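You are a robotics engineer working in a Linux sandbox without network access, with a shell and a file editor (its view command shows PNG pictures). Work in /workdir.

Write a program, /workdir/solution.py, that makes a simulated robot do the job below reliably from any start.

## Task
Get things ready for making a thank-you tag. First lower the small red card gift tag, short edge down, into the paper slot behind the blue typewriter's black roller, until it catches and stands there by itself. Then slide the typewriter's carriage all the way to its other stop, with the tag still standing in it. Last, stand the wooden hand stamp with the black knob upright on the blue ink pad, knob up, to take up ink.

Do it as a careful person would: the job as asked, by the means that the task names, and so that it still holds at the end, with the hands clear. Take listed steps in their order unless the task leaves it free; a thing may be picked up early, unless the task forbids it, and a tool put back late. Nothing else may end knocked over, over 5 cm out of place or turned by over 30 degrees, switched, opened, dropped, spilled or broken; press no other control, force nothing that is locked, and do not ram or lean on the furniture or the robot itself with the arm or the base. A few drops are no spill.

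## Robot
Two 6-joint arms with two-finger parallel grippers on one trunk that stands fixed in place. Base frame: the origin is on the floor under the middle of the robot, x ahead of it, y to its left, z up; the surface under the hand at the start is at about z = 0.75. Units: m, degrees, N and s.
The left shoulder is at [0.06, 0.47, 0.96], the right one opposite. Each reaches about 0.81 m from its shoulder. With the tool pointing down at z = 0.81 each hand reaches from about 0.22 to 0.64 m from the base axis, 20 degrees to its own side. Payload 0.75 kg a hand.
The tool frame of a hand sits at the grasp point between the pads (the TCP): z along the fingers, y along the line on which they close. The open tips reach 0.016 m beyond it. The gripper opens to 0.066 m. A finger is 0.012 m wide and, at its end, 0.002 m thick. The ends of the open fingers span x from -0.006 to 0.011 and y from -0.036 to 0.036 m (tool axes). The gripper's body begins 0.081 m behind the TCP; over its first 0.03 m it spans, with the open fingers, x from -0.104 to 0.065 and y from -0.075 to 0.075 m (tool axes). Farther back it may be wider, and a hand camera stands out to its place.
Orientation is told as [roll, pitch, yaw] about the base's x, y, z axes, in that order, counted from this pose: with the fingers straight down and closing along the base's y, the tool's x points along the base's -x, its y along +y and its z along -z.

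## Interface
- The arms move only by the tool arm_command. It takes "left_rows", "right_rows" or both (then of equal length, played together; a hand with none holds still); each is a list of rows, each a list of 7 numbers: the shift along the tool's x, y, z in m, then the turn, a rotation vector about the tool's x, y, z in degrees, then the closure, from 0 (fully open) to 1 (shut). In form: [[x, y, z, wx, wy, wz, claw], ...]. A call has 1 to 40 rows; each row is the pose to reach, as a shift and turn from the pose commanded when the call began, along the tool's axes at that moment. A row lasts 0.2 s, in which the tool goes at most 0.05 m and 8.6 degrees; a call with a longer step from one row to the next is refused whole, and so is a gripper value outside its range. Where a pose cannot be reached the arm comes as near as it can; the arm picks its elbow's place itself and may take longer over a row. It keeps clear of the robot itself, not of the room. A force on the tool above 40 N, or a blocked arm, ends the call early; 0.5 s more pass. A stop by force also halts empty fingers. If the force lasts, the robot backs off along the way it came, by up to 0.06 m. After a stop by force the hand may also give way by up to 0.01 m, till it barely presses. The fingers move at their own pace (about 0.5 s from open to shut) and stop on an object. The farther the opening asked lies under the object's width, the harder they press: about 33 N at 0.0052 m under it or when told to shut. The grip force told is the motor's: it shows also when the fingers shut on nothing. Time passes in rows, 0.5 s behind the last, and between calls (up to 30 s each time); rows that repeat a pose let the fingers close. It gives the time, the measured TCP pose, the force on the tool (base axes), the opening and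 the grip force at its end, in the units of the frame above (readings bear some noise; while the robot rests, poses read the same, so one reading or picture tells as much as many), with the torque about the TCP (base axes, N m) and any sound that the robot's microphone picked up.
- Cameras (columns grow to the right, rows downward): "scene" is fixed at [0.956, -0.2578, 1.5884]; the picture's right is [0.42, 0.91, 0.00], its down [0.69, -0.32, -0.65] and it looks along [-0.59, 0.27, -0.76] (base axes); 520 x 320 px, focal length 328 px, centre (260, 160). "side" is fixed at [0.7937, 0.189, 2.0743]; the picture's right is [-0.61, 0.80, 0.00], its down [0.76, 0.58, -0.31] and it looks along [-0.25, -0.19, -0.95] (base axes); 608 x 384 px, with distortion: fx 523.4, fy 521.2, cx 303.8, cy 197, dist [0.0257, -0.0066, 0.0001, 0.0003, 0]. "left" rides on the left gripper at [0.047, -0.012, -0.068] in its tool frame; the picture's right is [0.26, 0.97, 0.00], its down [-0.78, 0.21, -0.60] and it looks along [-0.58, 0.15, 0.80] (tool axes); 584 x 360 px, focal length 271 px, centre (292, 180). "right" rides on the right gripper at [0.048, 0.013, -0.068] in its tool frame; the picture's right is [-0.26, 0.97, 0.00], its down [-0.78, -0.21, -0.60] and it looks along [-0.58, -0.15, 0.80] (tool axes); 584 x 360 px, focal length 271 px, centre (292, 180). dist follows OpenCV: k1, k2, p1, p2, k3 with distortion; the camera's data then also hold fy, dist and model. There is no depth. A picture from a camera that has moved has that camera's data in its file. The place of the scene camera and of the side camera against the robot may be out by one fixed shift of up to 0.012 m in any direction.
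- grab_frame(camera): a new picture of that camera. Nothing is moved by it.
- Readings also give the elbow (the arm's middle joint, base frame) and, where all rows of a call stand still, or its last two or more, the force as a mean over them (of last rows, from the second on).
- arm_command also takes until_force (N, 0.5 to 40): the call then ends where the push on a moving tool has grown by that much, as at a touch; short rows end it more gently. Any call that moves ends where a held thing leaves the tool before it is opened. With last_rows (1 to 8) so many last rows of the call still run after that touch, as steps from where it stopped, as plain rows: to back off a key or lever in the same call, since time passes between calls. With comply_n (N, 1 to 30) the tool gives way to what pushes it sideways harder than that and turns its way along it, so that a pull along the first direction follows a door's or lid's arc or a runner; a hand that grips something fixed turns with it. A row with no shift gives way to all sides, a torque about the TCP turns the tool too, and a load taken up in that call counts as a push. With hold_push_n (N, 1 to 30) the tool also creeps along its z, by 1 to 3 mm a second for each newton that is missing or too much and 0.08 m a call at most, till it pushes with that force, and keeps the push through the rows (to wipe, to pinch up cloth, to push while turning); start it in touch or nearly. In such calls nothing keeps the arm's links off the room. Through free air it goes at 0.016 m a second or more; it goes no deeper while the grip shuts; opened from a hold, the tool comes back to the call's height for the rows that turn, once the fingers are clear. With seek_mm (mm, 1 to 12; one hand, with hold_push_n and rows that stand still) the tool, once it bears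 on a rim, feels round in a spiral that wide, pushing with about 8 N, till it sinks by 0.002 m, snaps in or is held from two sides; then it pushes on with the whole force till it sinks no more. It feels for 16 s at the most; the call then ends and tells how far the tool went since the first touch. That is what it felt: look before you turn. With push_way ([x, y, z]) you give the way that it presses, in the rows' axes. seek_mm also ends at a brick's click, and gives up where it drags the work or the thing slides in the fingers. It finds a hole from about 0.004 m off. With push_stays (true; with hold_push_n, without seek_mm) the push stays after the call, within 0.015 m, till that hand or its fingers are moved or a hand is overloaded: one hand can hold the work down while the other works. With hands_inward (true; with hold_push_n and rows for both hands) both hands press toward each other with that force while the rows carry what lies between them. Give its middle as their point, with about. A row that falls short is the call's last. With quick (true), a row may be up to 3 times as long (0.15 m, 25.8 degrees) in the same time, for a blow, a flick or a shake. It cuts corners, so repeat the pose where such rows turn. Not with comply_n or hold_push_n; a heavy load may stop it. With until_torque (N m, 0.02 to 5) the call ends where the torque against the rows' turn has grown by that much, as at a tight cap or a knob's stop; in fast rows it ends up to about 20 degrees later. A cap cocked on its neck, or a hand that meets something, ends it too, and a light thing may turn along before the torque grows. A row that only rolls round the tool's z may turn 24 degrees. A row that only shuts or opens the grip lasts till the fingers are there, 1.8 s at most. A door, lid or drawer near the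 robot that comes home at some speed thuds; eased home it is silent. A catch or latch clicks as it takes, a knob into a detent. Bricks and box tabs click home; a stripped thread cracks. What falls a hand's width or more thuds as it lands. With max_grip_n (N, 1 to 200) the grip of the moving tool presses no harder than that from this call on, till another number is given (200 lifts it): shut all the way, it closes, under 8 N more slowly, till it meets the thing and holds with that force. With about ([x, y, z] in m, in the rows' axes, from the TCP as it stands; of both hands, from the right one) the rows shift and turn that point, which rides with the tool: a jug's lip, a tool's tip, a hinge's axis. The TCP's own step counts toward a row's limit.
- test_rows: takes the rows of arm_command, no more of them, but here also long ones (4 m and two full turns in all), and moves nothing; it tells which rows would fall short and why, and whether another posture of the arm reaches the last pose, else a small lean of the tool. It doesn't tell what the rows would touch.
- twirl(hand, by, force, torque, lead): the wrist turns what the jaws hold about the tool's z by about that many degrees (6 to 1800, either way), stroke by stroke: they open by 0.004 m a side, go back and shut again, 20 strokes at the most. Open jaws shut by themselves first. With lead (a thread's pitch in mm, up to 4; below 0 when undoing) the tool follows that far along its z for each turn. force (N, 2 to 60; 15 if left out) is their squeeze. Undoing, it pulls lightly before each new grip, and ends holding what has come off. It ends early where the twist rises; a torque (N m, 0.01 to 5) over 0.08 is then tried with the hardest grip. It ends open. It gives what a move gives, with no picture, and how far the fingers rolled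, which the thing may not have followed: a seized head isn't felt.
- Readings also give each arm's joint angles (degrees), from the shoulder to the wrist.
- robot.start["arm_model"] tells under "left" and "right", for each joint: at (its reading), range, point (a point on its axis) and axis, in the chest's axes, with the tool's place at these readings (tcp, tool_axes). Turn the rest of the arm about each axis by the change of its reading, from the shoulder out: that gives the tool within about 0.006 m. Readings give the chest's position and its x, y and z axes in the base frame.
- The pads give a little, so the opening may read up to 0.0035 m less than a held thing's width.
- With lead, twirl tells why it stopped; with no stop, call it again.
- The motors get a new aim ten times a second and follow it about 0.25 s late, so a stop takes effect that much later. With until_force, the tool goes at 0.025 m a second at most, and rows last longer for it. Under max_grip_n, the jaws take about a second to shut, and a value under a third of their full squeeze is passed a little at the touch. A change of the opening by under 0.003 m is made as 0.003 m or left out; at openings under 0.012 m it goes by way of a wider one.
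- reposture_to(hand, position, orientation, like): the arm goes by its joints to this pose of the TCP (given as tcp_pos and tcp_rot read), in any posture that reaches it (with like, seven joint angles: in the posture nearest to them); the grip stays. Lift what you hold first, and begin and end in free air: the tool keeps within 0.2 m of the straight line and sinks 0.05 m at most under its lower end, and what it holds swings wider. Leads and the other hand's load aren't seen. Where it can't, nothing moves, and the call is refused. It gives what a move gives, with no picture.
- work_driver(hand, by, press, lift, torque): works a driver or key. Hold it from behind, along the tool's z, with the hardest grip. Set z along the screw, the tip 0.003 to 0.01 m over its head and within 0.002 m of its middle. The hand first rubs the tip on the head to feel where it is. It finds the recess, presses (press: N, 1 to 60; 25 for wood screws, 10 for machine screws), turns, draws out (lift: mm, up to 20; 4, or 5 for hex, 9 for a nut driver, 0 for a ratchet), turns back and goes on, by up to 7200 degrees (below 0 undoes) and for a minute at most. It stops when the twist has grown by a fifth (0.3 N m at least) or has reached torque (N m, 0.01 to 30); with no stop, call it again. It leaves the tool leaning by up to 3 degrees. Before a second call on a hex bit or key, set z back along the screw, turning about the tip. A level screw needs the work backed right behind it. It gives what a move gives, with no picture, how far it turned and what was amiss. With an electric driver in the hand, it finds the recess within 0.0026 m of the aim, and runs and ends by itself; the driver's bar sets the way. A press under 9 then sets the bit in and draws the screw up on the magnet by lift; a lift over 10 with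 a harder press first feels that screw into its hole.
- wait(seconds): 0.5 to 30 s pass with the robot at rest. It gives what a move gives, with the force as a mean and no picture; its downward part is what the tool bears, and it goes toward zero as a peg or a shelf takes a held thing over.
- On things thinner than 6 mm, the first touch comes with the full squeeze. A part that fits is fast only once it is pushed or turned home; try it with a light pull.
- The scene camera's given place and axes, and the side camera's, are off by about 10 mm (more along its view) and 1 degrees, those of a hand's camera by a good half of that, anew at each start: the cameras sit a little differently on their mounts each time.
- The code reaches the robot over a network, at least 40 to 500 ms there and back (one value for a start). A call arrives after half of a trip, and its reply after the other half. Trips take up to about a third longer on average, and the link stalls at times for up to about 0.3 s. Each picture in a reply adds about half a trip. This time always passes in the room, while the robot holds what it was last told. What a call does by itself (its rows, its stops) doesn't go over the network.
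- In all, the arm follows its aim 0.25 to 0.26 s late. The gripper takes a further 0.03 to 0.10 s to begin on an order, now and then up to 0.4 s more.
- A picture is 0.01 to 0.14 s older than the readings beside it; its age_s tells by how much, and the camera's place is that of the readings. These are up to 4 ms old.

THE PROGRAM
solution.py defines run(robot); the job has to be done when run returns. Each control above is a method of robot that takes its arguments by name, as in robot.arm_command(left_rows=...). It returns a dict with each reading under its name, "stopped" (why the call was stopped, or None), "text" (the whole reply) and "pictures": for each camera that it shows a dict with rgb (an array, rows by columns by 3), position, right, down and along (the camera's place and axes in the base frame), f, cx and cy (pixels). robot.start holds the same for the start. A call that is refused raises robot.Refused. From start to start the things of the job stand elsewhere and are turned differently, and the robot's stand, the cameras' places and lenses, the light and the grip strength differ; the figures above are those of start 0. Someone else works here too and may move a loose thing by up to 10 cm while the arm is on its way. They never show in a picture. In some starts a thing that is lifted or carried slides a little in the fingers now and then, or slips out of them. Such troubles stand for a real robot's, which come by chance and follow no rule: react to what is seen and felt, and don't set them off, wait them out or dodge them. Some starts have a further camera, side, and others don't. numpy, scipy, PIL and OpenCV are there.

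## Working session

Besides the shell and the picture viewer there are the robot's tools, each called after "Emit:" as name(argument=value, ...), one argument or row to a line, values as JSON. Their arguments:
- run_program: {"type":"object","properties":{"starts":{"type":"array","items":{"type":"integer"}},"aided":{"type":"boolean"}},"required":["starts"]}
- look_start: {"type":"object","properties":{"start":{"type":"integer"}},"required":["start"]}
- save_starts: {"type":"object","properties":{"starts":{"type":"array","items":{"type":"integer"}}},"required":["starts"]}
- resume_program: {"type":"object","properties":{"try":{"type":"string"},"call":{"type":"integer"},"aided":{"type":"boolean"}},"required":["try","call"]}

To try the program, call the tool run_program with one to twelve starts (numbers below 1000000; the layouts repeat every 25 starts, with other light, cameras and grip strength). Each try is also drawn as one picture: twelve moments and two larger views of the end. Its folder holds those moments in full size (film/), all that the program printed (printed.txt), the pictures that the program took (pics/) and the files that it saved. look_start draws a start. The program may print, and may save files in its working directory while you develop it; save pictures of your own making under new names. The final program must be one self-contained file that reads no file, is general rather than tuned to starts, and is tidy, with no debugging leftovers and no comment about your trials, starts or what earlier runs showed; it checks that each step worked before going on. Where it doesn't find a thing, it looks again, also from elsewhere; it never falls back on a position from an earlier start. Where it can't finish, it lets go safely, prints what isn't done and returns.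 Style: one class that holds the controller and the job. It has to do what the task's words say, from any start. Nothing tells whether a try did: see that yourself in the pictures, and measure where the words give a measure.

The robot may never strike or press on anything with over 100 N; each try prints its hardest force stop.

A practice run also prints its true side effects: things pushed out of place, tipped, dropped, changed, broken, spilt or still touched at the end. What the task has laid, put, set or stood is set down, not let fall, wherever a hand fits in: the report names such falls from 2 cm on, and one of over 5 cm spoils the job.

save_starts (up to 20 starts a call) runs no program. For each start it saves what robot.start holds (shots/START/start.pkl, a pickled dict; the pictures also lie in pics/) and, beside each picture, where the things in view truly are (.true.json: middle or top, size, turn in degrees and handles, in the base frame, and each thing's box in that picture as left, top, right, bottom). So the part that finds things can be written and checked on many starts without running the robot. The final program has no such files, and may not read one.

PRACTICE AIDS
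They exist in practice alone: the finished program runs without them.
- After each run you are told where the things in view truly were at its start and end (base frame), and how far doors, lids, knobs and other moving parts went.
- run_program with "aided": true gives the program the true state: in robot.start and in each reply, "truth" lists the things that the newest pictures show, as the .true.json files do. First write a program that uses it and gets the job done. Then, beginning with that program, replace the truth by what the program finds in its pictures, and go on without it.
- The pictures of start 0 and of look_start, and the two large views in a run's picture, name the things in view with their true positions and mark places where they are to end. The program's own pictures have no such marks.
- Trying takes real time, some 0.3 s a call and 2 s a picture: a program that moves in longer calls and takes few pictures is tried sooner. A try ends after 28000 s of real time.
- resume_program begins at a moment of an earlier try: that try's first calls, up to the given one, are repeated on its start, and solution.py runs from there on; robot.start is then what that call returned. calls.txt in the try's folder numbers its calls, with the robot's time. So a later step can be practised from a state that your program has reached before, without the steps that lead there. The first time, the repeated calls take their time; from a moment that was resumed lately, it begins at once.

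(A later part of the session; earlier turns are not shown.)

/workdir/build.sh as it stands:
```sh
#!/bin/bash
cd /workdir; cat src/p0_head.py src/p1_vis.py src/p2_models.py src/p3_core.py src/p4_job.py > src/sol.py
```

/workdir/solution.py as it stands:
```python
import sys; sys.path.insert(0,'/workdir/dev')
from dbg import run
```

```bash
cd /workdir; cat src/p3_core.py
```

```text
class Trouble(Exception):
    """A step of the job cannot be finished."""


class TagJob:
    """Moves the arms, keeps track of where everything is, and does the job."""

    def __init__(self, robot):
        self.robot = robot
        start = robot.start
        chest = frame_from(start["chest position"], start["chest axes"])
        self.arms = {hand: make_arm(start["arm_model"][hand], chest) for hand in HANDS}
        self.fixed_cameras = [camera for camera in start["pictures"] if camera not in HANDS]
        models = {"typewriter": typewriter_model(), "carriage": carriage_model(), "tag": tag_model(),
                  "stamp": stamp_model(), "pad": pad_model()}
        names = [*HANDS, *(hand + " arm" for hand in HANDS), *(camera + " eye" for camera in start["pictures"]), *models]
        self.bodies = {name: SimpleNamespace(model=models.get(name), parent=None, anchor=None, home=None,
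                                             slot=slice(6 * k, 6 * k + 6)) for k, name in enumerate(names)}
        self.error = np.zeros(6 * len(names))
        self.spread = np.zeros((len(self.error),) * 2)
        self.dice = np.random.default_rng(0)
        self.note(start)
        for hand, arm in self.arms.items():
            arm.aim, arm.seen_at = arm.angles, arm.angles
            self.doubt_arm(hand)
        for camera, picture in start["pictures"].items():
            stated = make_view(picture).stated
            if camera in HANDS:
                self.place(camera + " eye", inverse(self.arms[camera].read) @ stated, (5, 4, 6, 0.6, 0.6, 0.6), camera)
            else:
                self.place(camera + " eye", stated, (12, 12, 12, 1, 1, 1))

    # ------------------------------------------------------------ moving

    def note(self, reply):
        """Takes in the readings of a reply."""
        self.reply = reply
        for hand, arm in self.arms.items():
            turn = Rotation.from_euler("xyz", reply[hand + "_tcp_rot"], degrees=True).as_matrix() @ TOOL_DOWN
            arm.read = pose(reply[hand + "_tcp_pos"], turn)
            arm.angles = solve(arm, arm.read, np.array(reply[hand + "_joint angles"])[JOINTS])[0]
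            arm.width, arm.force = reply[hand + "_width"], np.array(reply[hand + "_wrist_force"])

    def reach(self, hand, goal, near):
        """The joint readings, near the given ones, at which the hand truly is at a pose, and whether it gets there."""
        offsets = self.error[self.bodies[hand + " arm"].slot]
        angles, reached = solve(self.arms[hand], goal @ inverse(self.on_parent(hand, self.error)), near + offsets)
        return angles - offsets, reached

    def posture(self, hand, goal, near=None):
        """Joint angles for a pose with room to spare at every joint, close to the given ones; None if there are none."""
        arm = self.arms[hand]
        near = arm.angles if near is None else near
        angles, reached = self.reach(hand, goal, np.r_[np.clip(near[:3], (-40, 0, 60), (60, 40, 130)), near[3:]])
        if not reached:
            angles, reached = self.reach(hand, goal, np.array([15.0, 20, 100, 0, 60, 0]))
        found = []
        for flip in (0, 1) if reached else ():
            option = angles * [1, 1, 1, 1, 1 - 2 * flip, 1] + [0, 0, 0, 180 * flip, 0, 180 * flip]
            option[[3, 5]] = (option[[3, 5]] + 180) % 360 - 180
            option, fine = self.reach(hand, goal, option)
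            if fine and np.allclose(option, np.clip(option, *(arm.limits + JOINT_ROOM))):
                found.append(option)
        return min(found, key=lambda option: np.abs(option - near).sum() + abs(option[3]), default=None)

    def swing(self, hand, goal, angles=None):
        """Goes to a pose in free air by the joints, in shorter hops where the arm refuses a long one."""
        arm = self.arms[hand]
        angles = self.posture(hand, goal) if angles is None else angles
        if angles is None:
            raise Trouble(f"the {hand} hand cannot reach {goal[:3, 3].round(2)}")
        hops = [angles]
        while hops:
            tool = forward(arm, hops[-1])[0]
            turn = Rotation.from_matrix(tool[:3, :3] @ TOOL_DOWN).as_euler("xyz", degrees=True)
            try:
                self.note(self.robot.reposture_to(hand=hand, position=tool[:3, 3].tolist(), orientation=turn.tolist(),
                                                  like=np.insert(hops[-1], 2, 0).tolist()))
            except self.robot.Refused as refusal:
                if np.abs(hops[-1] - arm.angles).max() < 12:
                    raise Trouble(f"the {hand} arm refused to move: {refusal}")
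                hops.append(0.55 * arm.angles + 0.45 * hops[-1])
                continue
            arm.aim = hops.pop()
            if self.reply["stopped"]:
                arm.aim = arm.angles
                raise Trouble(f"the {hand} hand was stopped: {self.reply['stopped']}")

    def send(self, hand, aims, **options):
        """Commands these joint angles one after the other, as rows; tells whether they all ran."""
        arm = self.arms[hand]
        steps = []
        for last, aim in zip([arm.aim, *aims], aims):
            far, turn = gap(forward(arm, last)[0], forward(arm, aim)[0])
            steps.extend(np.linspace(last, aim, int(max(far / 0.04, turn / 7)) + 2)[1:])
        for first in range(0, len(steps), 40):
            origin = inverse(forward(arm, arm.aim)[0])
            frames = [origin @ forward(arm, aim)[0] for aim in steps[first:first + 40]]
            rows = [np.r_[frame[:3, 3], np.degrees(turn_of(frame)), arm.claw].tolist() for frame in frames]
            self.note(self.robot.arm_command(**{hand + "_rows": rows}, **options))
            if self.reply["stopped"] or "out of reach" in self.reply["text"]:
                arm.aim = arm.angles
                return False
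            arm.aim = steps[first + len(rows) - 1]
        _, points, axes = forward(arm, arm.angles)
        felt = JOINT_GIVE[0] * np.cross(axes[0], points[4] - points[0]) @ arm.force
        if abs(arm.angles[0] - arm.aim[0] - felt) > 1.3:  # under a high load the arm may give way unasked
            arm.aim = arm.angles - (felt, 0, 0, 0, 0, 0)
        return True

    def glide(self, hand, goal, pace=0.03, free=True):
        """Goes straight to a pose, leading each joint by the play that its friction causes; like send."""
        arm = self.arms[hand]
        origin = self.where(hand)
        far, turn = gap(origin, goal)
        angles = turned_at = arm.angles
        lag, way, aims = arm.angles - arm.aim, np.zeros(6), []
        for share in np.linspace(0, 1, int(max(far, turn / 220) / pace) + 2)[1:]:
            angles, reached = self.reach(hand, between(origin, goal, share), angles)
            if not reached:
                raise Trouble(f"the {hand} hand cannot reach {goal[:3, 3].round(2)}")
            moves = np.abs(angles - turned_at) > 0.08
            way = np.where(moves, np.sign(angles - turned_at), way)
            turned_at = np.where(moves, angles, turned_at)
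            lag = np.where(moves, np.where(way > 0, *arm.play), lag)
            aims.append(angles - lag)
        done = self.send(hand, aims)
        if done and free:
            learned = arm.play + 0.6 * np.array([way > 0, way < 0]) * (arm.angles - arm.aim - arm.play)
            arm.play = JOINT_PLAY + np.clip(learned - JOINT_PLAY, -PLAY_RANGE, PLAY_RANGE)
        return done

    def move(self, hand, goal, within=0.01, pace=0.03):
        """Goes straight to a pose in free air and corrects until it is within that distance."""
        for _ in range(5):
            if not self.glide(hand, goal, pace):
                raise Trouble(f"the {hand} hand was stopped: {self.reply['stopped']}")
            far, turn = gap(self.where(hand), goal)
            if far + 0.001 * turn < within:
                return

    def haul(self, hand, goal, force):
        """Draws what is held to a pose, leading each joint by its play and by what the force takes, then eases off."""
        arm = self.arms[hand]
        angles = self.reach(hand, goal, arm.angles)[0]
        tool, points, axes = forward(arm, angles)
        way = solve(arm, pose(0.006 * unit(force)) @ tool, angles)[0] - angles
        aim = angles - np.where(way > 0, *arm.play) + JOINT_GIVE * (np.cross(axes, tool[:3, 3] - points) @ force)
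        rows = int(gap(forward(arm, arm.aim)[0], forward(arm, aim)[0])[0] / 0.005) + 2
        return self.send(hand, [*np.linspace(arm.aim, aim, rows + 1)[1:], aim, aim, aim - way])

    def relax(self, hand):
        """Takes the strain out of an arm that holds on to something."""
        arm = self.arms[hand]
        self.send(hand, list(np.linspace(arm.aim, arm.angles - arm.play.mean(axis=0), 4)[1:]))

    def withdraw(self, hand):
        """Takes a hand out by the way it came in, and up to where it and its load clear everything."""
        arm = self.arms[hand]
        way_in, arm.way_in = arm.way_in, None
        if way_in is not None:
            self.move(hand, way_in, pace=0.015)
        rise = SAFE_HEIGHT + 0.04 * (self.bodies["tag"].parent == hand) - self.where(hand)[2, 3]
        if rise > 0.015:
            self.move(hand, pose((0, 0, rise)) @ self.where(hand))

    def park(self, hand):
        self.withdraw(hand)
        self.swing(hand, aiming((0.38, 0.42 if hand == "left" else -0.42, SAFE_HEIGHT), heading(0, 0), (0, 1, 0)))

    def grip(self, hand, width, **options):
        arm = self.arms[hand]
        arm.claw = float(np.clip(1 - width / FULL_OPENING, 0, 1))
        self.send(hand, [arm.aim] * 4, **options)

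    # ------------------------------------------------------------ knowing where things are
    # Each body has a pose in its parent's frame, and one Kalman filter holds the errors of all these poses
    # (mm and degrees). An arm's errors are the offsets of its six joint readings.

    def on_parent(self, name, error):
        body = self.bodies[name]
        error = error[body.slot]
        if name.endswith(" arm"):
            arm = self.arms[name.split()[0]]
            return forward(arm, arm.angles + error)[0]
        return pose(error[:3] / 1000) @ body.anchor @ pose(turn=np.radians(error[3:]))

    def where(self, name):
        """The pose of a body in the base frame."""
        parent, own = self.bodies[name].parent, self.on_parent(name, self.error)
        return self.where(parent) @ own if parent else own

    def place(self, name, anchor, doubt, parent=None):
        """Sets a body's pose anew; doubt is in mm along the parent's axes and degrees about its own."""
        body = self.bodies[name]
        body.anchor, body.parent = anchor, parent
        self.error[body.slot] = self.spread[body.slot] = self.spread[:, body.slot] = 0
        self.loosen(name, doubt)

    def loosen(self, name, doubt):
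        slot = self.bodies[name].slot
        self.spread[slot, slot] += np.diag(np.square(doubt))

    def doubt_arm(self, hand):
        """Forgets what has been learnt about an arm's errors."""
        self.place(hand + " arm", None, JOINT_DOUBT)
        self.place(hand, pose(FINGER_MIDDLE), (1, 1, 2, 0.4, 0.6, 0.3), hand + " arm")

    def known(self, name):
        return self.bodies[name].anchor is not None

    def beliefs(self):
        return self.error.copy(), self.spread.copy(), {name: copy(body) for name, body in self.bodies.items()}

    def believe(self, beliefs):
        self.error, self.spread = beliefs[0].copy(), beliefs[1].copy()
        self.bodies = {name: copy(body) for name, body in beliefs[2].items()}

    def picture(self, camera):
        """A new view; the hands' errors have drifted with their postures since the last one."""
        for hand, arm in self.arms.items():
            drift = np.sqrt(min(np.linalg.norm(arm.angles - arm.seen_at) / 100, 1) + 0.03)
            self.loosen(hand, drift * np.array([1.3, 1.3, 1.3, 0.3, 0.3, 0.3]))
            self.bodies[hand].model, arm.seen_at = gripper_model(max(arm.width, 0)), arm.angles
        view = make_view(self.robot.grab_frame(camera=camera)["pictures"][camera])
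        view.eye = camera + " eye"
        return view

    def seen_from(self, view, name):
        return inverse(self.where(view.eye)) @ self.where(name)

    def outline_of(self, view, name, points=400):
        """The outline that a body should show, with about so many points at most."""
        scene = [(body.model, self.seen_from(view, other)) for other, body in self.bodies.items()
                 if body.model is not None and self.known(other)]
        return outline(view, self.bodies[name].model, self.seen_from(view, name), scene, points)

    def slopes(self, view, name, points):
        """Pixels of a body's points, and how they change with each error."""
        eye, placed = inverse(self.where(view.eye)), apply(self.where(name), points)
        pixels = project(view, apply(eye, placed))
        slopes = np.zeros(pixels.shape + self.error.shape)
        for link, sign in ((name, 1), (view.eye, -1)):
            while link:
                body, undone = self.bodies[link], inverse(self.where(link))
                parent = self.where(body.parent) if body.parent else np.eye(4)
                for k in range(body.slot.start, body.slot.stop):
                    nudged = self.on_parent(link, self.error + 0.001 * (np.arange(len(self.error)) == k))
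                    moved = project(view, apply(eye @ parent @ nudged @ undone, placed))
                    slopes[..., k] += sign * (moved - pixels) / 0.001
                link = body.parent
        return pixels, slopes

    def correct(self, view, name, points, targets, normals, softness, prior):
        """Moves the errors so that points come to their targets along the normals; gives the spread that is left."""
        for _ in range(2):
            pixels, slopes = self.slopes(view, name, points)
            slopes = np.einsum("nak,na->nk", slopes, normals)
            miss = ((targets - pixels) * normals).sum(axis=1)
            weights = min(1, 60 / len(miss)) / (1 + (miss / softness) ** 2) / EDGE_NOISE ** 2
            spread = np.linalg.solve(np.eye(len(prior)) + self.spread @ (slopes.T * weights) @ slopes, self.spread)
            self.error = prior + spread @ (slopes.T * weights) @ (miss + slopes @ (self.error - prior))
        return (spread + spread.T) / 2

    def align(self, view, name):
        """Shifts and turns a body's outline onto the picture, as far as it is in doubt."""
        line = self.outline_of(view, name, 150)
        if len(line.points) < 8:
            return
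        slopes = self.slopes(view, name, line.points)[1].mean(axis=0)
        radius = np.clip(3 * np.sqrt(np.linalg.eigvalsh(slopes @ self.spread @ slopes.T)[-1]), 4, 80)
        centre, options = line.pixels.mean(axis=0), []
        for roll in np.radians([0, -3, 3, -6, 6] if radius > 12 else [0]):
            pixels = (line.pixels - centre) @ cv2.Rodrigues(np.array([0, 0, roll]))[0][:2, :2] + centre
            shift, score = best_shift(view, line, pixels, radius)
            options.append((score, pixels + shift))
        targets = max(options, key=lambda option: option[0])[1]
        self.correct(view, name, line.points, targets, line.out, 100, self.error)

    def settle(self, view, name, prior):
        """Draws a body's outline onto the nearest borders. Gives the share of it that shows, and the new spread."""
        share, spread = 0, self.spread
        for reach in (9, 6, 4, 3, 3):
            line = self.outline_of(view, name)
            offsets, clear = find_edges(view, line, reach)
            good = clear > 0.27
            if good.sum() < 10:
                return 0, spread
            share = line.weight @ (good & (np.abs(offsets) < line.slack))
            targets = line.pixels + offsets[:, None] * line.out
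            spread = self.correct(view, name, line.points[good], targets[good], line.out[good], reach / 4, prior)
        return share, spread

    def fit(self, view, name, needed=0.0, tries=8):
        """Fits a body to a view. Gives the share of its outline that shows, or 0 and no change if that is too little."""
        prior = self.error
        best = (0, prior, self.spread)
        for attempt in range(tries):
            self.error = self.dice.multivariate_normal(prior, 2 * self.spread, check_valid="ignore") if attempt else prior
            self.align(view, name)
            share, spread = self.settle(view, name, prior)
            if share > max(best[0], needed, NEEDED.get(name, 0)):
                best = (share, self.error, spread)
            if best[0] > 0.89 - 0.015 * attempt:
                break
        share, self.error, self.spread = best
        return share

    def refit(self, view, name, doubt):
        """Fits a body that has hardly shifted or, failing that, has shifted by about the doubt given; like fit."""
        before = self.beliefs()
        best, after = 0, before
        for scale in (0.15, 1):
            self.believe(before)
            self.loosen(name, scale * np.array(doubt))
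            share = self.fit(view, name, best + 0.05, 4)
            if share:
                best, after = share, self.beliefs()
            if best > 0.88:
                break
        self.believe(after)
        return best

    def over_pad(self, frame):
        return self.known("pad") and (np.abs((inverse(self.where("pad")) @ frame)[:2, 3]) < (0.052, 0.04)).all()

    def guesses(self, view, name, height):
        """Poses at this height in which a thing might stand in a view, each with a score."""
        clues, middle, period, _ = CLUES[name]
        eye, model = self.where(view.eye), self.bodies[name].model
        scene = [(self.bodies[hand].model, self.seen_from(view, hand)) for hand in HANDS]
        for x, y in patches(view, eye, [(colour, height + z, radius) for colour, z, radius in clues]):
            if name == "stamp" and self.over_pad(upright(x, y, 0, 0)) != (height > 0):
                continue
            for yaw in np.radians(np.arange(0, period, 15)):
                frame = upright(x, y, height, yaw) @ pose([-middle, 0, 0])
                seen = inverse(eye) @ frame
                line = outline(view, model, seen, scene + [(model, seen)], 120)
                if len(line.points) >= 12:
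                    radius = np.clip(0.7 * clues[0][2] * view.f / seen[2, 3], 4, 50)
                    shift, score = best_shift(view, line, line.pixels, radius)
                    ends = rays_at(view, line.pixels.mean(axis=0) + [[0, 0], shift]) @ eye[:3, :3].T
                    slide = np.diff(ends * (TABLE_TOP + height + clues[0][1] - eye[2, 3]) / ends[:, 2:], axis=0)[0]
                    yield score, pose(slide) @ frame

    def find(self, view, name, needed):
        """Searches a whole view for a thing. Gives its share like fit."""
        guesses = [guess for height in CLUES[name][3] for guess in self.guesses(view, name, height)]
        best, before = 0, self.beliefs()
        after = before
        for _, frame in sorted(guesses, key=lambda guess: -guess[0])[:4]:
            self.believe(before)
            self.place(name, frame, (10, 10, 2, 0.3, 0.3, 8))
            prior, spread = self.error, self.spread
            share = self.fit(view, name, needed, 2)
            if share > best:
                self.spread = spread
                self.loosen(name, (300, 300, 0, 0, 0, 90))  # the guess itself is no evidence
                self.spread = self.settle(view, name, prior)[1]
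                best, after = share, self.beliefs()
        self.believe(after)
        return best
```

```bash
cd /workdir; sed -n 1,250p src/p4_job.py
```

```text
    def spot(self, view, name):
        """Finds a loose thing in a view, near where it was or anywhere else; tells whether it showed."""
        before = self.beliefs()
        near = self.known(name) and self.refit(view, name, (12, 12, 0, 0, 0, 8))
        if near < NEEDED[name] + 0.2:
            after = self.beliefs()
            self.believe(before)
            if self.find(view, name, max(NEEDED[name], near) + 0.08):
                return True
            self.believe(after)
        return near > 0

    def see_typewriter(self, view, search=False):
        """Fits the typewriter and its carriage to a view; tells whether the typewriter showed."""
        seen = self.known("typewriter") and self.fit(view, "typewriter")
        if search and seen < 0.85 and self.find(view, "typewriter", seen + 0.05):
            seen = True
            if not self.known("carriage"):
                self.place("carriage", pose(), (0.5, 0, 0.7, 0, 0, 0), "typewriter")
            self.loosen("carriage", (0, 3, 0, 0, 0, 0))
        if seen and not self.fit(view, "carriage") and search:
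            self.refit(view, "carriage", (0, 30, 0, 0, 0, 0))
        return seen > 0

    def watch_typewriter(self, hand):
        """A hand's view of the typewriter, which has to be where it was."""
        view = self.picture(hand)
        if not self.see_typewriter(view):
            raise Trouble("the typewriter does not show where it was")
        return view

    def look_round(self):
        """Looks for everything that is loose with the fixed cameras; tells whether the typewriter showed."""
        seen = False
        for camera in self.fixed_cameras:
            view = self.picture(camera)
            seen |= self.see_typewriter(view, True)
            for name in ("tag", "pad", "stamp"):
                if self.bodies[name].parent is None:
                    self.spot(view, name)
        return seen

    def overlook(self, hand, x, y):
        """A pose at a safe height from which the hand's camera sees a place on the table, clear of the fingers."""
        out = np.array([x, y]) - self.arms[hand].points[0, :2]
        azimuth = np.degrees(np.arctan2(out[1], out[0]))
        tilt = np.clip(100 * (np.linalg.norm(out) - 0.45), -15, 25)
        tool = aiming((0, 0, SAFE_HEIGHT), heading(azimuth, tilt), heading(azimuth + 90, 90))
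        eye = self.bodies[hand + " eye"].anchor[:3, 3]
        seen = apply(tool, eye + 0.33 * unit([-0.38, -5 * eye[1], 1]))
        return pose((x - seen[0], y - seen[1], 0)) @ tool

    def seek(self, hand, name):
        """Looks for a loose thing with a hand's camera: first where it was last seen, then from other places."""
        places = [self.where(name)[:2, 3]] if self.known(name) else []
        for x, y in places + LOOKOUTS[hand]:
            if self.posture(hand, self.overlook(hand, x, y)) is not None:
                self.swing(hand, self.overlook(hand, x, y))
                view = self.picture(hand)
                self.see_typewriter(view)
                if self.spot(view, name):
                    return
        raise Trouble(f"the {name} is nowhere to be seen")

    def sight_typewriter(self, hand):
        """Looks at the typewriter from two postures, which also tells how far the arm's joint readings are off."""
        side, sightings = 1 if hand == "left" else -1, 0
        for x, y, azimuth, tilt in ((-0.15, 0.07, 180, 10), (-0.1, 0.2, -90, 20), (-0.18, 0.12, 180, 0),
                                    (-0.05, 0.17, -130, 25), (-0.2, 0.03, 180, 15)):
            frame = self.where("typewriter") if self.known("typewriter") else upright(0.5, -0.05, 0, 0)
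            closing = (0, 1, 0) if azimuth == 180 else heading(side * azimuth + 90, 90)
            goal = frame @ aiming((x, side * y, SAFE_HEIGHT - TABLE_TOP), heading(side * azimuth, tilt), closing)
            if sightings < 2 and self.posture(hand, goal) is not None:
                self.swing(hand, goal)
                sightings += self.see_typewriter(self.picture(hand), True)
        self.park(hand)
        if not sightings:
            raise Trouble("the typewriter is nowhere to be seen")

    def survey(self):
        """Learns where each hand's camera sits from the fingers that it shows, and finds the things."""
        for hand, side in zip(HANDS, (1, -1)):
            self.withdraw(hand)
            for x, y in ((0.38, 0.48), (0.45, 0.42), (0.42, 0.56)):
                self.swing(hand, aiming((x, side * y, SAFE_HEIGHT), heading(180, 15), (0, 1, 0)))
                view = self.picture(hand)
                self.bodies[hand].model = gripper_model(self.arms[hand].width, DARK)
                if self.fit(view, hand, 0.75, 20):
                    break
            else:
                raise Trouble(f"the {hand} camera does not show the fingers")
        self.look_round()
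        for hand in HANDS:
            self.sight_typewriter(hand)

    # ------------------------------------------------------------ holding things

    def lane(self, tool):
        """The way out from a grasp: a little up, back along the fingers, then straight up."""
        back = pose((0, 0, 0.012)) @ tool @ pose((0, 0, -0.08))
        return [tool, back, pose((0, 0, SAFE_HEIGHT - back[2, 3])) @ back]

    def in_hand(self, name):
        return self.bodies[name].parent == CARRIER[name]

    def take_up(self, name, held, doubt):
        """Shuts the fingers on a thing, which from now on goes with the hand."""
        self.grip(CARRIER[name], 0)
        self.bodies[name].home = self.where(name)
        self.place(name, held, doubt, CARRIER[name])

    def check_hold(self, name, view=None):
        """Measures how a thing sits in the fingers, and forgets where it is if it has left them."""
        hand = CARRIER[name]
        view = view or self.picture(hand)
        seen = any(self.refit(view, name, scale * SLIDES[name]) for scale in (1, 2.5))
        if not (seen if name == "tag" else self.arms[hand].width > 0.008):
            self.place(name, None, np.zeros(6))
            raise Trouble(f"the {name} is not in the fingers")

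    def carrying(self, name, goal):
        """The hand's pose at which what it holds is at this goal."""
        return goal @ inverse(self.where(name)) @ self.where(CARRIER[name])

    def set_down(self, name, goal):
        """Lowers a thing the last bit to where it rests, lets go of it and draws back."""
        hand = CARRIER[name]
        self.glide(hand, pose((0, 0, -0.003)) @ self.carrying(name, goal), 0.004, False)
        self.relax(hand)
        self.place(name, goal, (3, 3, 1, 1, 1, 3))
        self.grip(hand, KNOB_OPENING)
        self.arms[hand].way_in = self.lane(self.where(hand))[1]
        self.move(hand, self.arms[hand].way_in, pace=0.015)

    def put_back(self, name):
        """Takes what a hand holds back to where it came from."""
        hand, home = CARRIER[name], self.bodies[name].home
        self.withdraw(hand)
        low, back, top = self.lane(self.carrying(name, home))
        self.swing(hand, top)
        self.move(hand, back)
        self.move(hand, pose((0, 0, 0.012)) @ low, 0.003, 0.015)
        self.set_down(name, home)
        self.withdraw(hand)

    # ------------------------------------------------------------ the tag

    def tag_in_slot(self, height):
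        """The tag's pose with its foot at this height. It comes in a little from the side, toward the slot's middle."""
        aside = 0.005 + 0.4 * (height - SLOT_FLOOR)
        return self.where("carriage") @ pose((SLOT_MOUTH, -aside, height + TAG_HALF), (0, np.pi / 2, 0))

    def tag_foot(self):
        """The middle of the tag's lower edge in the carriage's frame, and how far the tag leans (degrees)."""
        tag = inverse(self.where("carriage")) @ self.where("tag")
        return apply(tag, (TAG_HALF, 0, 0)), np.degrees(np.arccos(np.clip(-tag[2, 0], -1, 1)))

    def take_tag(self):
        """Takes the tag by a corner that overhangs its pot."""
        self.seek("right", "tag")
        if self.where("tag")[2, 3] < TABLE_TOP + POT_HEIGHT / 2:
            raise Trouble("the tag lies flat on the table")
        corner = (-0.041, -0.02, 0)
        for lean in (30, 35, 40, 45, 50):
            held = inverse(aiming(corner, heading(lean, 90), (0, 0, 1)))
            angles = self.posture("right", self.tag_in_slot(SLOT_LIP + 0.03) @ inverse(held))
            if angles is not None and angles[2] > 48:
                break

        def goal(back, up):
            grasp = aiming(corner, heading(lean, 80), (0, 0, 1))
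            return pose((0, 0, up)) @ self.where("tag") @ grasp @ pose((0, 0, -back))

        self.swing("right", goal(0.08, 0.13))
        self.grip("right", 0.032)
        self.arms["right"].way_in = goal(0.08, 0.03)
        for back, up in ((0.08, 0.03), (0.04, 0.004), (0, 0.004)):
            self.move("right", goal(back, up), 0.003 if back else 0.002, 0.03 if back else 0.015)
            seen = self.spot(self.picture("right"), "tag")
            if not seen or gap(self.where("right"), goal(back, up))[0] > 0.006 + 0.4 * back:
                raise Trouble("the tag is not where it was")
        self.take_up("tag", held, (3, 0.5, 3, 1.5, 1.5, 3))
        self.arms["right"].way_in = None
        self.move("right", pose((0, 0, 0.05)) @ self.where("right"), pace=0.015)
        self.check_hold("tag")
        self.withdraw("right")

    def lower_to(self, height):
        """Brings the tag's foot to a height over or in the slot. Gives where both hands' cameras then see the foot."""
        moved = self.glide("right", self.carrying("tag", self.tag_in_slot(height)), 0.008, height > SLOT_LIP)
        self.refit(self.watch_typewriter("left"), "tag", SLIDES["tag"])
        view = self.picture("right")
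        self.see_typewriter(view)
        self.check_hold("tag", view)
        foot, lean = self.tag_foot()
        astray = abs(foot[0]) > 0.005 or foot[2] > max(height, SLOT_FLOOR + 0.006) + 0.006 or lean > 8
        if not moved or astray and height < SLOT_LIP:
            raise Trouble("the tag does not go straight into the slot")
        return foot

    def lower_tag(self):
        """Lowers the tag in stages to the slot's floor and lets go of it, while the other hand's camera watches."""
        self.swing("left", self.where("carriage") @ aiming((-0.06, 0.2, 0.22), heading(-80, 28), (1, 0.17, 0)))
        self.watch_typewriter("left")
        self.swing("right", pose((0, -0.03, 0)) @ self.carrying("tag", self.tag_in_slot(SLOT_LIP + 0.08)))
        self.check_hold("tag")
        for above in (0.04, 0.02):
            self.lower_to(SLOT_LIP + above)
        if all(abs(self.lower_to(SLOT_LIP + 0.008)[0] - SLOT_MOUTH) > near for near in (0.002, 0.002, 0.0025, 0.004)):
            raise Trouble("the tag does not line up with the slot")
        for depth in (0.005, 0.02):
            self.lower_to(SLOT_LIP - depth)
        if all(self.lower_to(SLOT_FLOOR - 0.001)[2] > SLOT_FLOOR + near for near in (0.002, 0.003, 0.005)):
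            raise Trouble("the tag does not reach the slot's floor")
        self.place("tag", inverse(self.where("carriage")) @ self.where("tag"), (2, 2, 1, 2, 5, 2), "carriage")
        self.grip("right", 0.03)
        self.arms["right"].way_in = self.where("right") @ pose((0, 0, -0.06))
        self.withdraw("right")
        self.park("left")

    def inspect(self):
        """Looks at the carriage from above, and makes sure that the tag stands in it."""
        self.swing("right", self.where("carriage") @ aiming((-0.11, -0.13, 0.26), heading(50, 5), heading(140, 90)))
        view = self.watch_typewriter("right")
        self.refit(view, "carriage", (0, 15, 0, 0, 0, 0))
        seen = any(self.refit(view, "tag", (2, along, 2, 2, 8, 8)) for along in (8, 30))
        middle = (inverse(self.where("carriage")) @ self.where("tag"))[:3, 3] - (0, 0, SLOT_FLOOR + TAG_HALF)
        if not seen or (np.abs(middle) > (0.012, 0.06, 0.01)).any() or self.tag_foot()[1] > 20:
            raise Trouble("the tag does not stand in the slot")

    def insert_tag(self):
        if self.bodies["tag"].parent is None:
            self.take_tag()
        if self.in_hand("tag"):
            self.lower_tag()
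        self.inspect()

    # ------------------------------------------------------------ the carriage

    def travel(self):
        return (inverse(self.where("typewriter")) @ self.where("carriage"))[1, 3]

    def push_carriage(self):
        """Takes the roller's right knob and pushes the carriage along until it goes no farther."""
        def knob(back, up):
            fingers = heading(81, 43)
            grasp = aiming(np.add(ROLLER_END, (0, -back, up)), fingers, np.cross(fingers, (0, 1, 0)))
            return self.where("carriage") @ grasp
```

```bash
cd /workdir; sed -n 250,480p src/p4_job.py; cat dev/dbg.py
```

```text
        arm = self.arms["right"]
        self.swing("right", knob(0.04, 0.15))
        self.grip("right", 0.045)
        self.move("right", knob(0.015, 0.04), 0.004)
        self.watch_typewriter("right")
        arm.way_in = knob(0.02, 0.05)
        self.move("right", knob(0, 0), 0.003, 0.015)
        self.grip("right", 0, max_grip_n=20)
        start, along = self.where("right"), self.where("typewriter")[:3, 1]
        first = aim = travel = self.travel()
        force, stalls = 16, 0
        while arm.width > 0.018 and travel < TRAVEL + 0.012 and stalls < np.clip(1000 * (TRAVEL - travel) + 2, 1, 5):
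            aim = min(aim, travel + 0.002) + np.clip(TRAVEL + 0.002 - travel, 0.002, 0.03)
            moved = self.haul("right", pose((aim - first) * along) @ start, force * along)
            last, travel = travel, first + (self.where("right") - start)[:3, 3] @ along
            stalls = stalls + 1 if travel - last < (0.0007 if moved else 0.0015) else 0
            if (stalls or aim - travel > 0.004) and travel < TRAVEL - 0.002:
                force = min(force + 4, 32)
        self.relax("right")
        self.grip("right", 0.04, max_grip_n=200)
        self.place("carriage", pose((0, min(travel, TRAVEL), 0)), (0.5, 4, 0.7, 0, 0, 0), "typewriter")
        self.loosen("typewriter", (2, 2, 0, 0, 0, 0.5))
        arm.way_in = pose((0, -0.02, 0.05)) @ self.where("right")
        self.withdraw("right")
        self.watch_typewriter("right")

    def slide_carriage(self):
        if self.travel() < TRAVEL - 0.003:
            self.push_carriage()
        self.inspect()
        if self.travel() < TRAVEL - 0.003:
            raise Trouble("the carriage is short of its stop")
        self.park("right")

    # ------------------------------------------------------------ the stamp

    def crowding(self, tool, held, travel):
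        """The cost of how near a grasp's lane leads past the typewriter, with the carriage so far along."""
        low, back, top = (inverse(self.where("typewriter")) @ step for step in self.lane(tool))
        steps = [low, between(low, back, 0.3), between(low, back, 0.65), back, between(back, top, 0.3)]
        distance, room = room_by_typewriter(travel), np.inf
        for step in steps:
            room = min(room, distance(apply(step, hand_skin())), distance(apply(step @ held, stamp_skin())) + 0.006)
            if room < 0.002:
                return np.inf
        return 3000 * max(0, 0.025 - room) + 10000 * max(0, 0.012 - room)

    def strain(self, tool):
        """The cost of how awkward a grasp's lane is for the left arm, and the joint angles at the lane's top."""
        arm, angles = self.arms["left"], self.posture("left", tool)
        headroom = apply(tool, hand_skin())[:, 2].min() - TABLE_TOP
        if angles is None or headroom < 0.008:
            return np.inf, arm.angles
        cost = 0
        for step in self.lane(tool):
            last, (angles, reached) = angles, self.reach("left", step, angles)
            beyond = np.abs(angles - np.clip(angles, *(arm.limits + JOINT_ROOM))).max()
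            if not reached or angles[4] * np.sign(last[4]) < 15 or beyond > 3:
                return np.inf, arm.angles
            cost = max(cost, max(0, 35 - abs(angles[4])) + max(0, 55 - angles[2]) + 0.1 * abs(angles[3]))
        return cost + 8000 * max(0, 0.02 - headroom), angles

    def stamp_on_pad(self, turn, spot=(0, 0)):
        return self.where("pad") @ pose((*spot, PAD_HEIGHT), (0, 0, turn))

    def settings(self, held):
        """For each turn on the pad of the stamp, held like this: the cost of each spot, and the joint angles."""
        costs, postures = np.full((len(TURNS), len(PAD_SPOTS)), np.inf), []
        for row, turn in zip(costs, TURNS):
            strain, angles = self.strain(self.stamp_on_pad(turn) @ inverse(held))
            if strain < np.inf:
                row[:] = [strain + self.crowding(self.stamp_on_pad(turn, spot) @ inverse(held), held, TRAVEL)
                          for spot in PAD_SPOTS]
            postures.append(angles)
        return costs, np.array(postures)

    def plan_grasp(self, travel):
        """The best grasp on the stamp's knob, the way to the pad included: its cost, pose and joint angles."""
        best = (np.inf, None, None)
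        for tilt in KNOB_TILTS:
            if best[0] < abs(tilt) + 15:
                break
            first = aiming((0, 0, KNOB_HEIGHT), heading(0, tilt), (0, 1, 0))
            costs, postures = self.settings(inverse(first))
            for k, turn in enumerate(TURNS if costs.min() + abs(tilt) < best[0] else ()):
                grasp = pose(turn=(0, 0, turn)) @ first
                tool = self.where("stamp") @ grasp
                strain, angles = self.strain(tool)
                onward = costs + np.roll(overhang_costs(), k, axis=0) + swing_cost(postures, angles)[:, None]
                cost = (abs(tilt) + strain + self.crowding(tool, inverse(grasp), travel) + onward.min()
                        + swing_cost(self.arms["left"].angles, angles))
                if cost < best[0]:
                    best = (cost, grasp, angles)
        return best

    def plan_setting(self):
        """The best pose on the pad for the stamp as it is held, and the joint angles atop its lane."""
        held = inverse(self.where("left")) @ self.where("stamp")
        costs, postures = self.settings(held)
        costs += overhang_costs() + swing_cost(postures, self.arms["left"].angles)[:, None]
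        if costs.min() == np.inf:
            self.put_back("stamp")
            raise Trouble("there is no clear way to the pad with the stamp held like this")
        turn, spot = np.unravel_index(costs.argmin(), costs.shape)
        standing = self.stamp_on_pad(TURNS[turn], PAD_SPOTS[spot])
        angles = self.reach("left", self.lane(standing @ inverse(held))[2], postures[turn])[0]
        return inverse(self.where("pad")) @ standing, angles

    def check_unmoved(self, view, name, planned):
        """Makes sure, as far as a view tells, that a thing is near enough to where it was for the way planned."""
        missing = len(self.outline_of(view, name).points) > 60 and not self.spot(view, name)
        far, turn = gap(planned, self.where(name))
        if missing or far > 0.02 or turn > 20:
            raise Trouble(f"the {name} is not where it was")

    def take_stamp(self):
        """Takes the stamp by its knob and lifts it."""
        _, grasp, angles = self.plan_grasp(TRAVEL if self.travel() > TRAVEL / 2 else 0)
        if grasp is None:
            raise Trouble("there is no clear way to take the stamp to the pad")
        planned = self.where("stamp")
        self.swing("left", None, angles)
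        self.grip("left", KNOB_OPENING)
        self.arms["left"].way_in = self.lane(planned @ grasp)[1]
        for back in (0.09, 0.04, 0):
            self.move("left", self.where("stamp") @ grasp @ pose((0, 0, -back)), 0.003 + 0.05 * back, 0.015 + 0.2 * back)
            self.check_unmoved(self.picture("left"), "stamp", planned)
        self.take_up("stamp", inverse(grasp), (3, 1, 3, 2, 5, 5))
        self.move("left", pose((0, 0, 0.012)) @ self.where("left"), pace=0.01)
        self.withdraw("left")
        self.check_hold("stamp")

    def set_stamp(self):
        """Stands the stamp on the pad and lets go of it."""
        standing, angles = self.plan_setting()
        planned = self.where("pad")
        self.swing("left", None, angles)
        self.check_hold("stamp")
        self.arms["left"].way_in = self.lane(self.carrying("stamp", planned @ standing))[1]
        for back in (0.08, 0.04, 0):
            goal = pose((0, 0, 0.012)) @ self.carrying("stamp", self.where("pad") @ standing) @ pose((0, 0, -back))
            self.move("left", goal, 0.004, 0.015 + 0.2 * back)
            view = self.picture("left")
            self.check_hold("stamp", view)
            self.check_unmoved(view, "pad", planned)
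        self.set_down("stamp", self.where("pad") @ standing)
        self.withdraw("left")

    def inked(self):
        """Looks at the pad and the stamp; tells whether the stamp stands upright on the felt."""
        self.seek("left", "pad")
        self.seek("left", "stamp")
        stamp = inverse(self.where("pad")) @ self.where("stamp")
        return stamp[2, 2] > 0.99 and (np.abs(stamp[:3, 3] - (0, 0, PAD_HEIGHT)) < (0.03, 0.022, 0.005)).all()

    def take_stamp_early(self):
        """Picks the stamp up at once if the carriage is going to be in the way of that."""
        if not self.in_hand("stamp") and not self.inked() and self.plan_grasp(TRAVEL)[0] > self.plan_grasp(0)[0] + 15:
            self.take_stamp()

    def ink_stamp(self):
        if not self.in_hand("stamp") and not self.inked():
            self.take_stamp()
        if self.in_hand("stamp"):
            self.set_stamp()
            if not self.inked():
                raise Trouble("the stamp does not stand upright on the pad")
        self.park("left")

    # ------------------------------------------------------------ the whole job

    def regroup(self, afresh):
        """Takes both hands out of the way and finds out how things stand; afresh, also how far the arms are off."""
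        for name, hand in CARRIER.items():
            self.withdraw(hand)
            with suppress(Trouble):
                if self.in_hand(name):
                    self.check_hold(name)
        for hand in HANDS:
            self.park(hand)
        if not self.look_round() or afresh:
            for name, hand in CARRIER.items():
                if not self.in_hand(name):
                    self.doubt_arm(hand)
                    self.sight_typewriter(hand)

    def persist(self, step):
        """Does a step; after a setback it regroups and begins the step anew, a few times."""
        for attempt in range(1, TRIES + 1):
            try:
                if attempt > 1:
                    self.regroup(attempt > 2)
                return step()
            except (Trouble, self.robot.Refused) as trouble:
                print(f"Setback: {trouble}.")
        raise Trouble("too many setbacks")

    def let_go(self):
        """Puts back what the hands hold and takes them out of the way, as far as that can be done."""
        for name, hand in CARRIER.items():
            with suppress(Trouble, self.robot.Refused):
                if self.in_hand(name):
                    self.put_back(name)
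                self.park(hand)

    def run(self):
        parts = [("standing the tag in the slot", [self.survey, self.insert_tag]),
                 ("sliding the carriage to its other stop", [self.take_stamp_early, self.slide_carriage]),
                 ("standing the stamp on the ink pad", [self.ink_stamp]),
                 ("making sure that the tag and the carriage have stayed", [self.slide_carriage])]
        try:
            while parts:
                for step in parts[0][1]:
                    self.persist(step)
                del parts[0]
        except Trouble:
            self.let_go()
        print("Not done: " + "; ".join(label for label, _ in parts) + "." if parts else "The job is done.")


def run(robot):
    TagJob(robot).run()
import sys,pickle,traceback; sys.path.insert(0,'/workdir/src')
import sol; from sol import *
f=lambda v,n=1:' '.join(f'{a:5.{n}f}' for a in v)
def draw(v,lines,g=0.75):
    im=(255*(v.rgb[...,::-1]/255)**g).astype(np.uint8); im=cv2.resize(im,None,fx=2,fy=2,interpolation=cv2.INTER_CUBIC)
    for px,c in lines:
        for p in px: cv2.circle(im,tuple(int(round(a*8)) for a in (p+.5)*2-.5),9,c,-1,cv2.LINE_AA,3)
    return im
class Dbg(TagJob):
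    def __init__(s,robot):
        s.L=open('log.txt','w'); s.n=0; s.depth=0; s.views=[]; s.cur=None
        super().__init__(robot)
    def log(s,*a): print(*a,file=s.L,flush=True)
    def note(s,r):
        super().note(r)
        t=r.get('text','')
        extra=[l for l in t.split('\n') if l and not l.startswith(('time','left_','right_','chest','truth','left joints','right joints','stops so far'))]
        if extra and s.n: s.log('   TEXT',extra[:4])
    def flush(s):
        if s.cur is not None:
            v,lines=s.cur; im=draw(v,list(lines.values())); cv2.putText(im,f'{s.n} {v.eye}',(4,24),0,.8,(0,255,0),2); cv2.imwrite(f'v{s.n:02d}.jpg',im); s.cur=None
    def picture(s,c):
        s.flush(); v=super().picture(c); s.n+=1; s.cur=(v,{}); s.log(f'PIC {s.n} {c}')
        s.views.append(dict(cam=c,rgb=v.rgb.astype(np.uint8),f=v.f,centre=v.centre,stated=v.stated,beliefs=s.beliefs(),widths={h:a.width for h,a in s.arms.items()},angles={h:a.angles for h,a in s.arms.items()}))
        return v
    def rel(s,name):
        b=s.bodies[name]; W=s.where(name); out=f'{f(W[:3,3]*1000)} rot {f(Rotation.from_matrix(W[:3,:3]).as_euler("xyz",degrees=True))}' if name!='tag' or b.parent is None else ''
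        if name in HANDS: out='eye '+f(s.error[s.bodies[name+' eye'].slot])
        if name=='carriage': out=f'travel {(inverse(s.where("typewriter"))@W)[1,3]*1000:.1f}'
        if name in('tag','stamp') and b.parent and s.known(name): out+=' err '+f(s.error[b.slot])
        if name=='tag' and b.parent and s.known('carriage'):
            T=inverse(s.where('carriage'))@W; out+=' | foot '+f(apply(T,[0.05,0,0])*1000)+' tilt '+f(np.degrees([T[0,0],T[1,0],T[0,1]]))
        return out
    def said(s,kind,view,name,sh):
        h=view.eye.split()[0]; b=s.bodies[h+' arm' if h in HANDS else view.eye]
        s.log(f'   {kind} {name:10s} {sh:.2f}',s.rel(name) if s.known(name) else '','| q',f(s.error[b.slot]),'| h',f(s.error[s.bodies[h].slot]) if h in HANDS else '')
        if s.known(name) and s.cur is not None and view is s.cur[0]: s.cur[1][name]=(s.outline_of(view,name).pixels,(0,255,0) if sh else (255,0,255))
    def fit(s,view,name,*a,**k):
        sh=super().fit(view,name,*a,**k)
        if not s.depth: s.said('fit ',view,name,sh)
        return sh
    def refit(s,view,name,*a,**k):
        s.depth+=1; sh=super().refit(view,name,*a,**k); s.depth-=1; s.said('refi',view,name,sh); return sh
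    def haul(s,h,goal,*a,**k):
        r=super().haul(h,goal,*a,**k); s.rep(h,goal,'haul'); return r
    def find(s,view,name,*a,**k):
        s.depth+=1; sh=super().find(view,name,*a,**k); s.depth-=1; s.said('find',view,name,sh); return sh
    def rep(s,h,goal,tag):
        arm=s.arms[h]
        s.log(h[0],tag,f(goal[:3,3]*1000,0),'| e',f((s.where(h)-goal)[:3,3]*1000),f'{gap(s.where(h),goal)[1]:.1f}','| q',f(arm.angles,0),'| lag',f(arm.angles-arm.aim,2),'| F',f(arm.force,0),('M '+f(s.reply[h+'_torque'],2)) if tag=='haul' else '',f"t {s.reply['time']:.0f}",(s.reply['stopped'] or '')[:70])
    def glide(s,h,goal,*a,**k):
        r=super().glide(h,goal,*a,**k); s.rep(h,goal,'glide'); return r
    def swing(s,h,goal,*a,**k):
        r=super().swing(h,goal,*a,**k); s.rep(h,goal if goal is not None else s.where(h),'swing'); return r
    def plan_grasp(s,t):
        b=super().plan_grasp(t); T=s.where('stamp')@b[1] if b[1] is not None else None
        s.log('PLAN',t,round(b[0],1),T is not None and (round(np.degrees(np.arccos(min(1,-T[2,2])))*-np.sign(T[2,0])),f(b[2],0))); return b
    def regroup(s,a):
        s.log('REGROUP',repr(getattr(s,'last',''))); return super().regroup(a)
    def persist(s,step):
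        def w():
            try: return step()
            except Exception as e: s.last=e; s.log('TROUBLE',repr(e),[x.name for x in traceback.extract_tb(e.__traceback__)][1:]); print(f'[{step.__name__} pic {s.n}]',end=' '); raise
        s.log('STEP',step.__name__); return super().persist(w)
    def relax(s,h):
        w=s.where(h); r=super().relax(h); s.rep(h,w,'relax'); return r
    def grip(s,h,w,**k):
        r=super().grip(h,w,**k); s.log(h[0],'grip',w,s.arms[h].width,s.reply[h+'_grasp_force'],'F',f(s.arms[h].force,0),s.reply['stopped'] or ''); return r
def run(robot):
    j=Dbg(robot)
    try: j.run()
    except Exception as e: traceback.print_exc(file=j.L); print('FAILED',repr(e),[x.name for x in traceback.extract_tb(e.__traceback__)][2:])
    finally:
        j.flush(); j.L.close(); pickle.dump(dict(views=j.views,start={k:v for k,v in robot.start.items()}),open('views.pkl','wb'))
```

```bash
cd /workdir; ./build.sh; cp src/sol.py solution.py; mkdir -p src_v3; cp src/*.py src_v3/; python -c "import ast;ast.parse(open('solution.py').read())"; grep -n "PLAN\|TROUBLE\|STEP" runs/027_start36/log.txt
```

```text
1:STEP survey
38:STEP insert_tag
133:STEP take_stamp_early
144:PLAN 0.09 24.0 (0, '   15     2    99     1    80   -11')
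145:PLAN 0 24.0 (0, '   15     2    99     1    80   -11')
146:STEP slide_carriage
180:STEP ink_stamp
191:PLAN 0.09 22.4 (0, '   15     2   100     1    80   -11')
218:TROUBLE Trouble('there is no clear way to the pad with the stamp held like this') ['ink_stamp', 'set_stamp', 'plan_setting']
242:PLAN 0.09 32.2 (-20, '   14    21    76     2   105     3')
293:STEP slide_carriage
```

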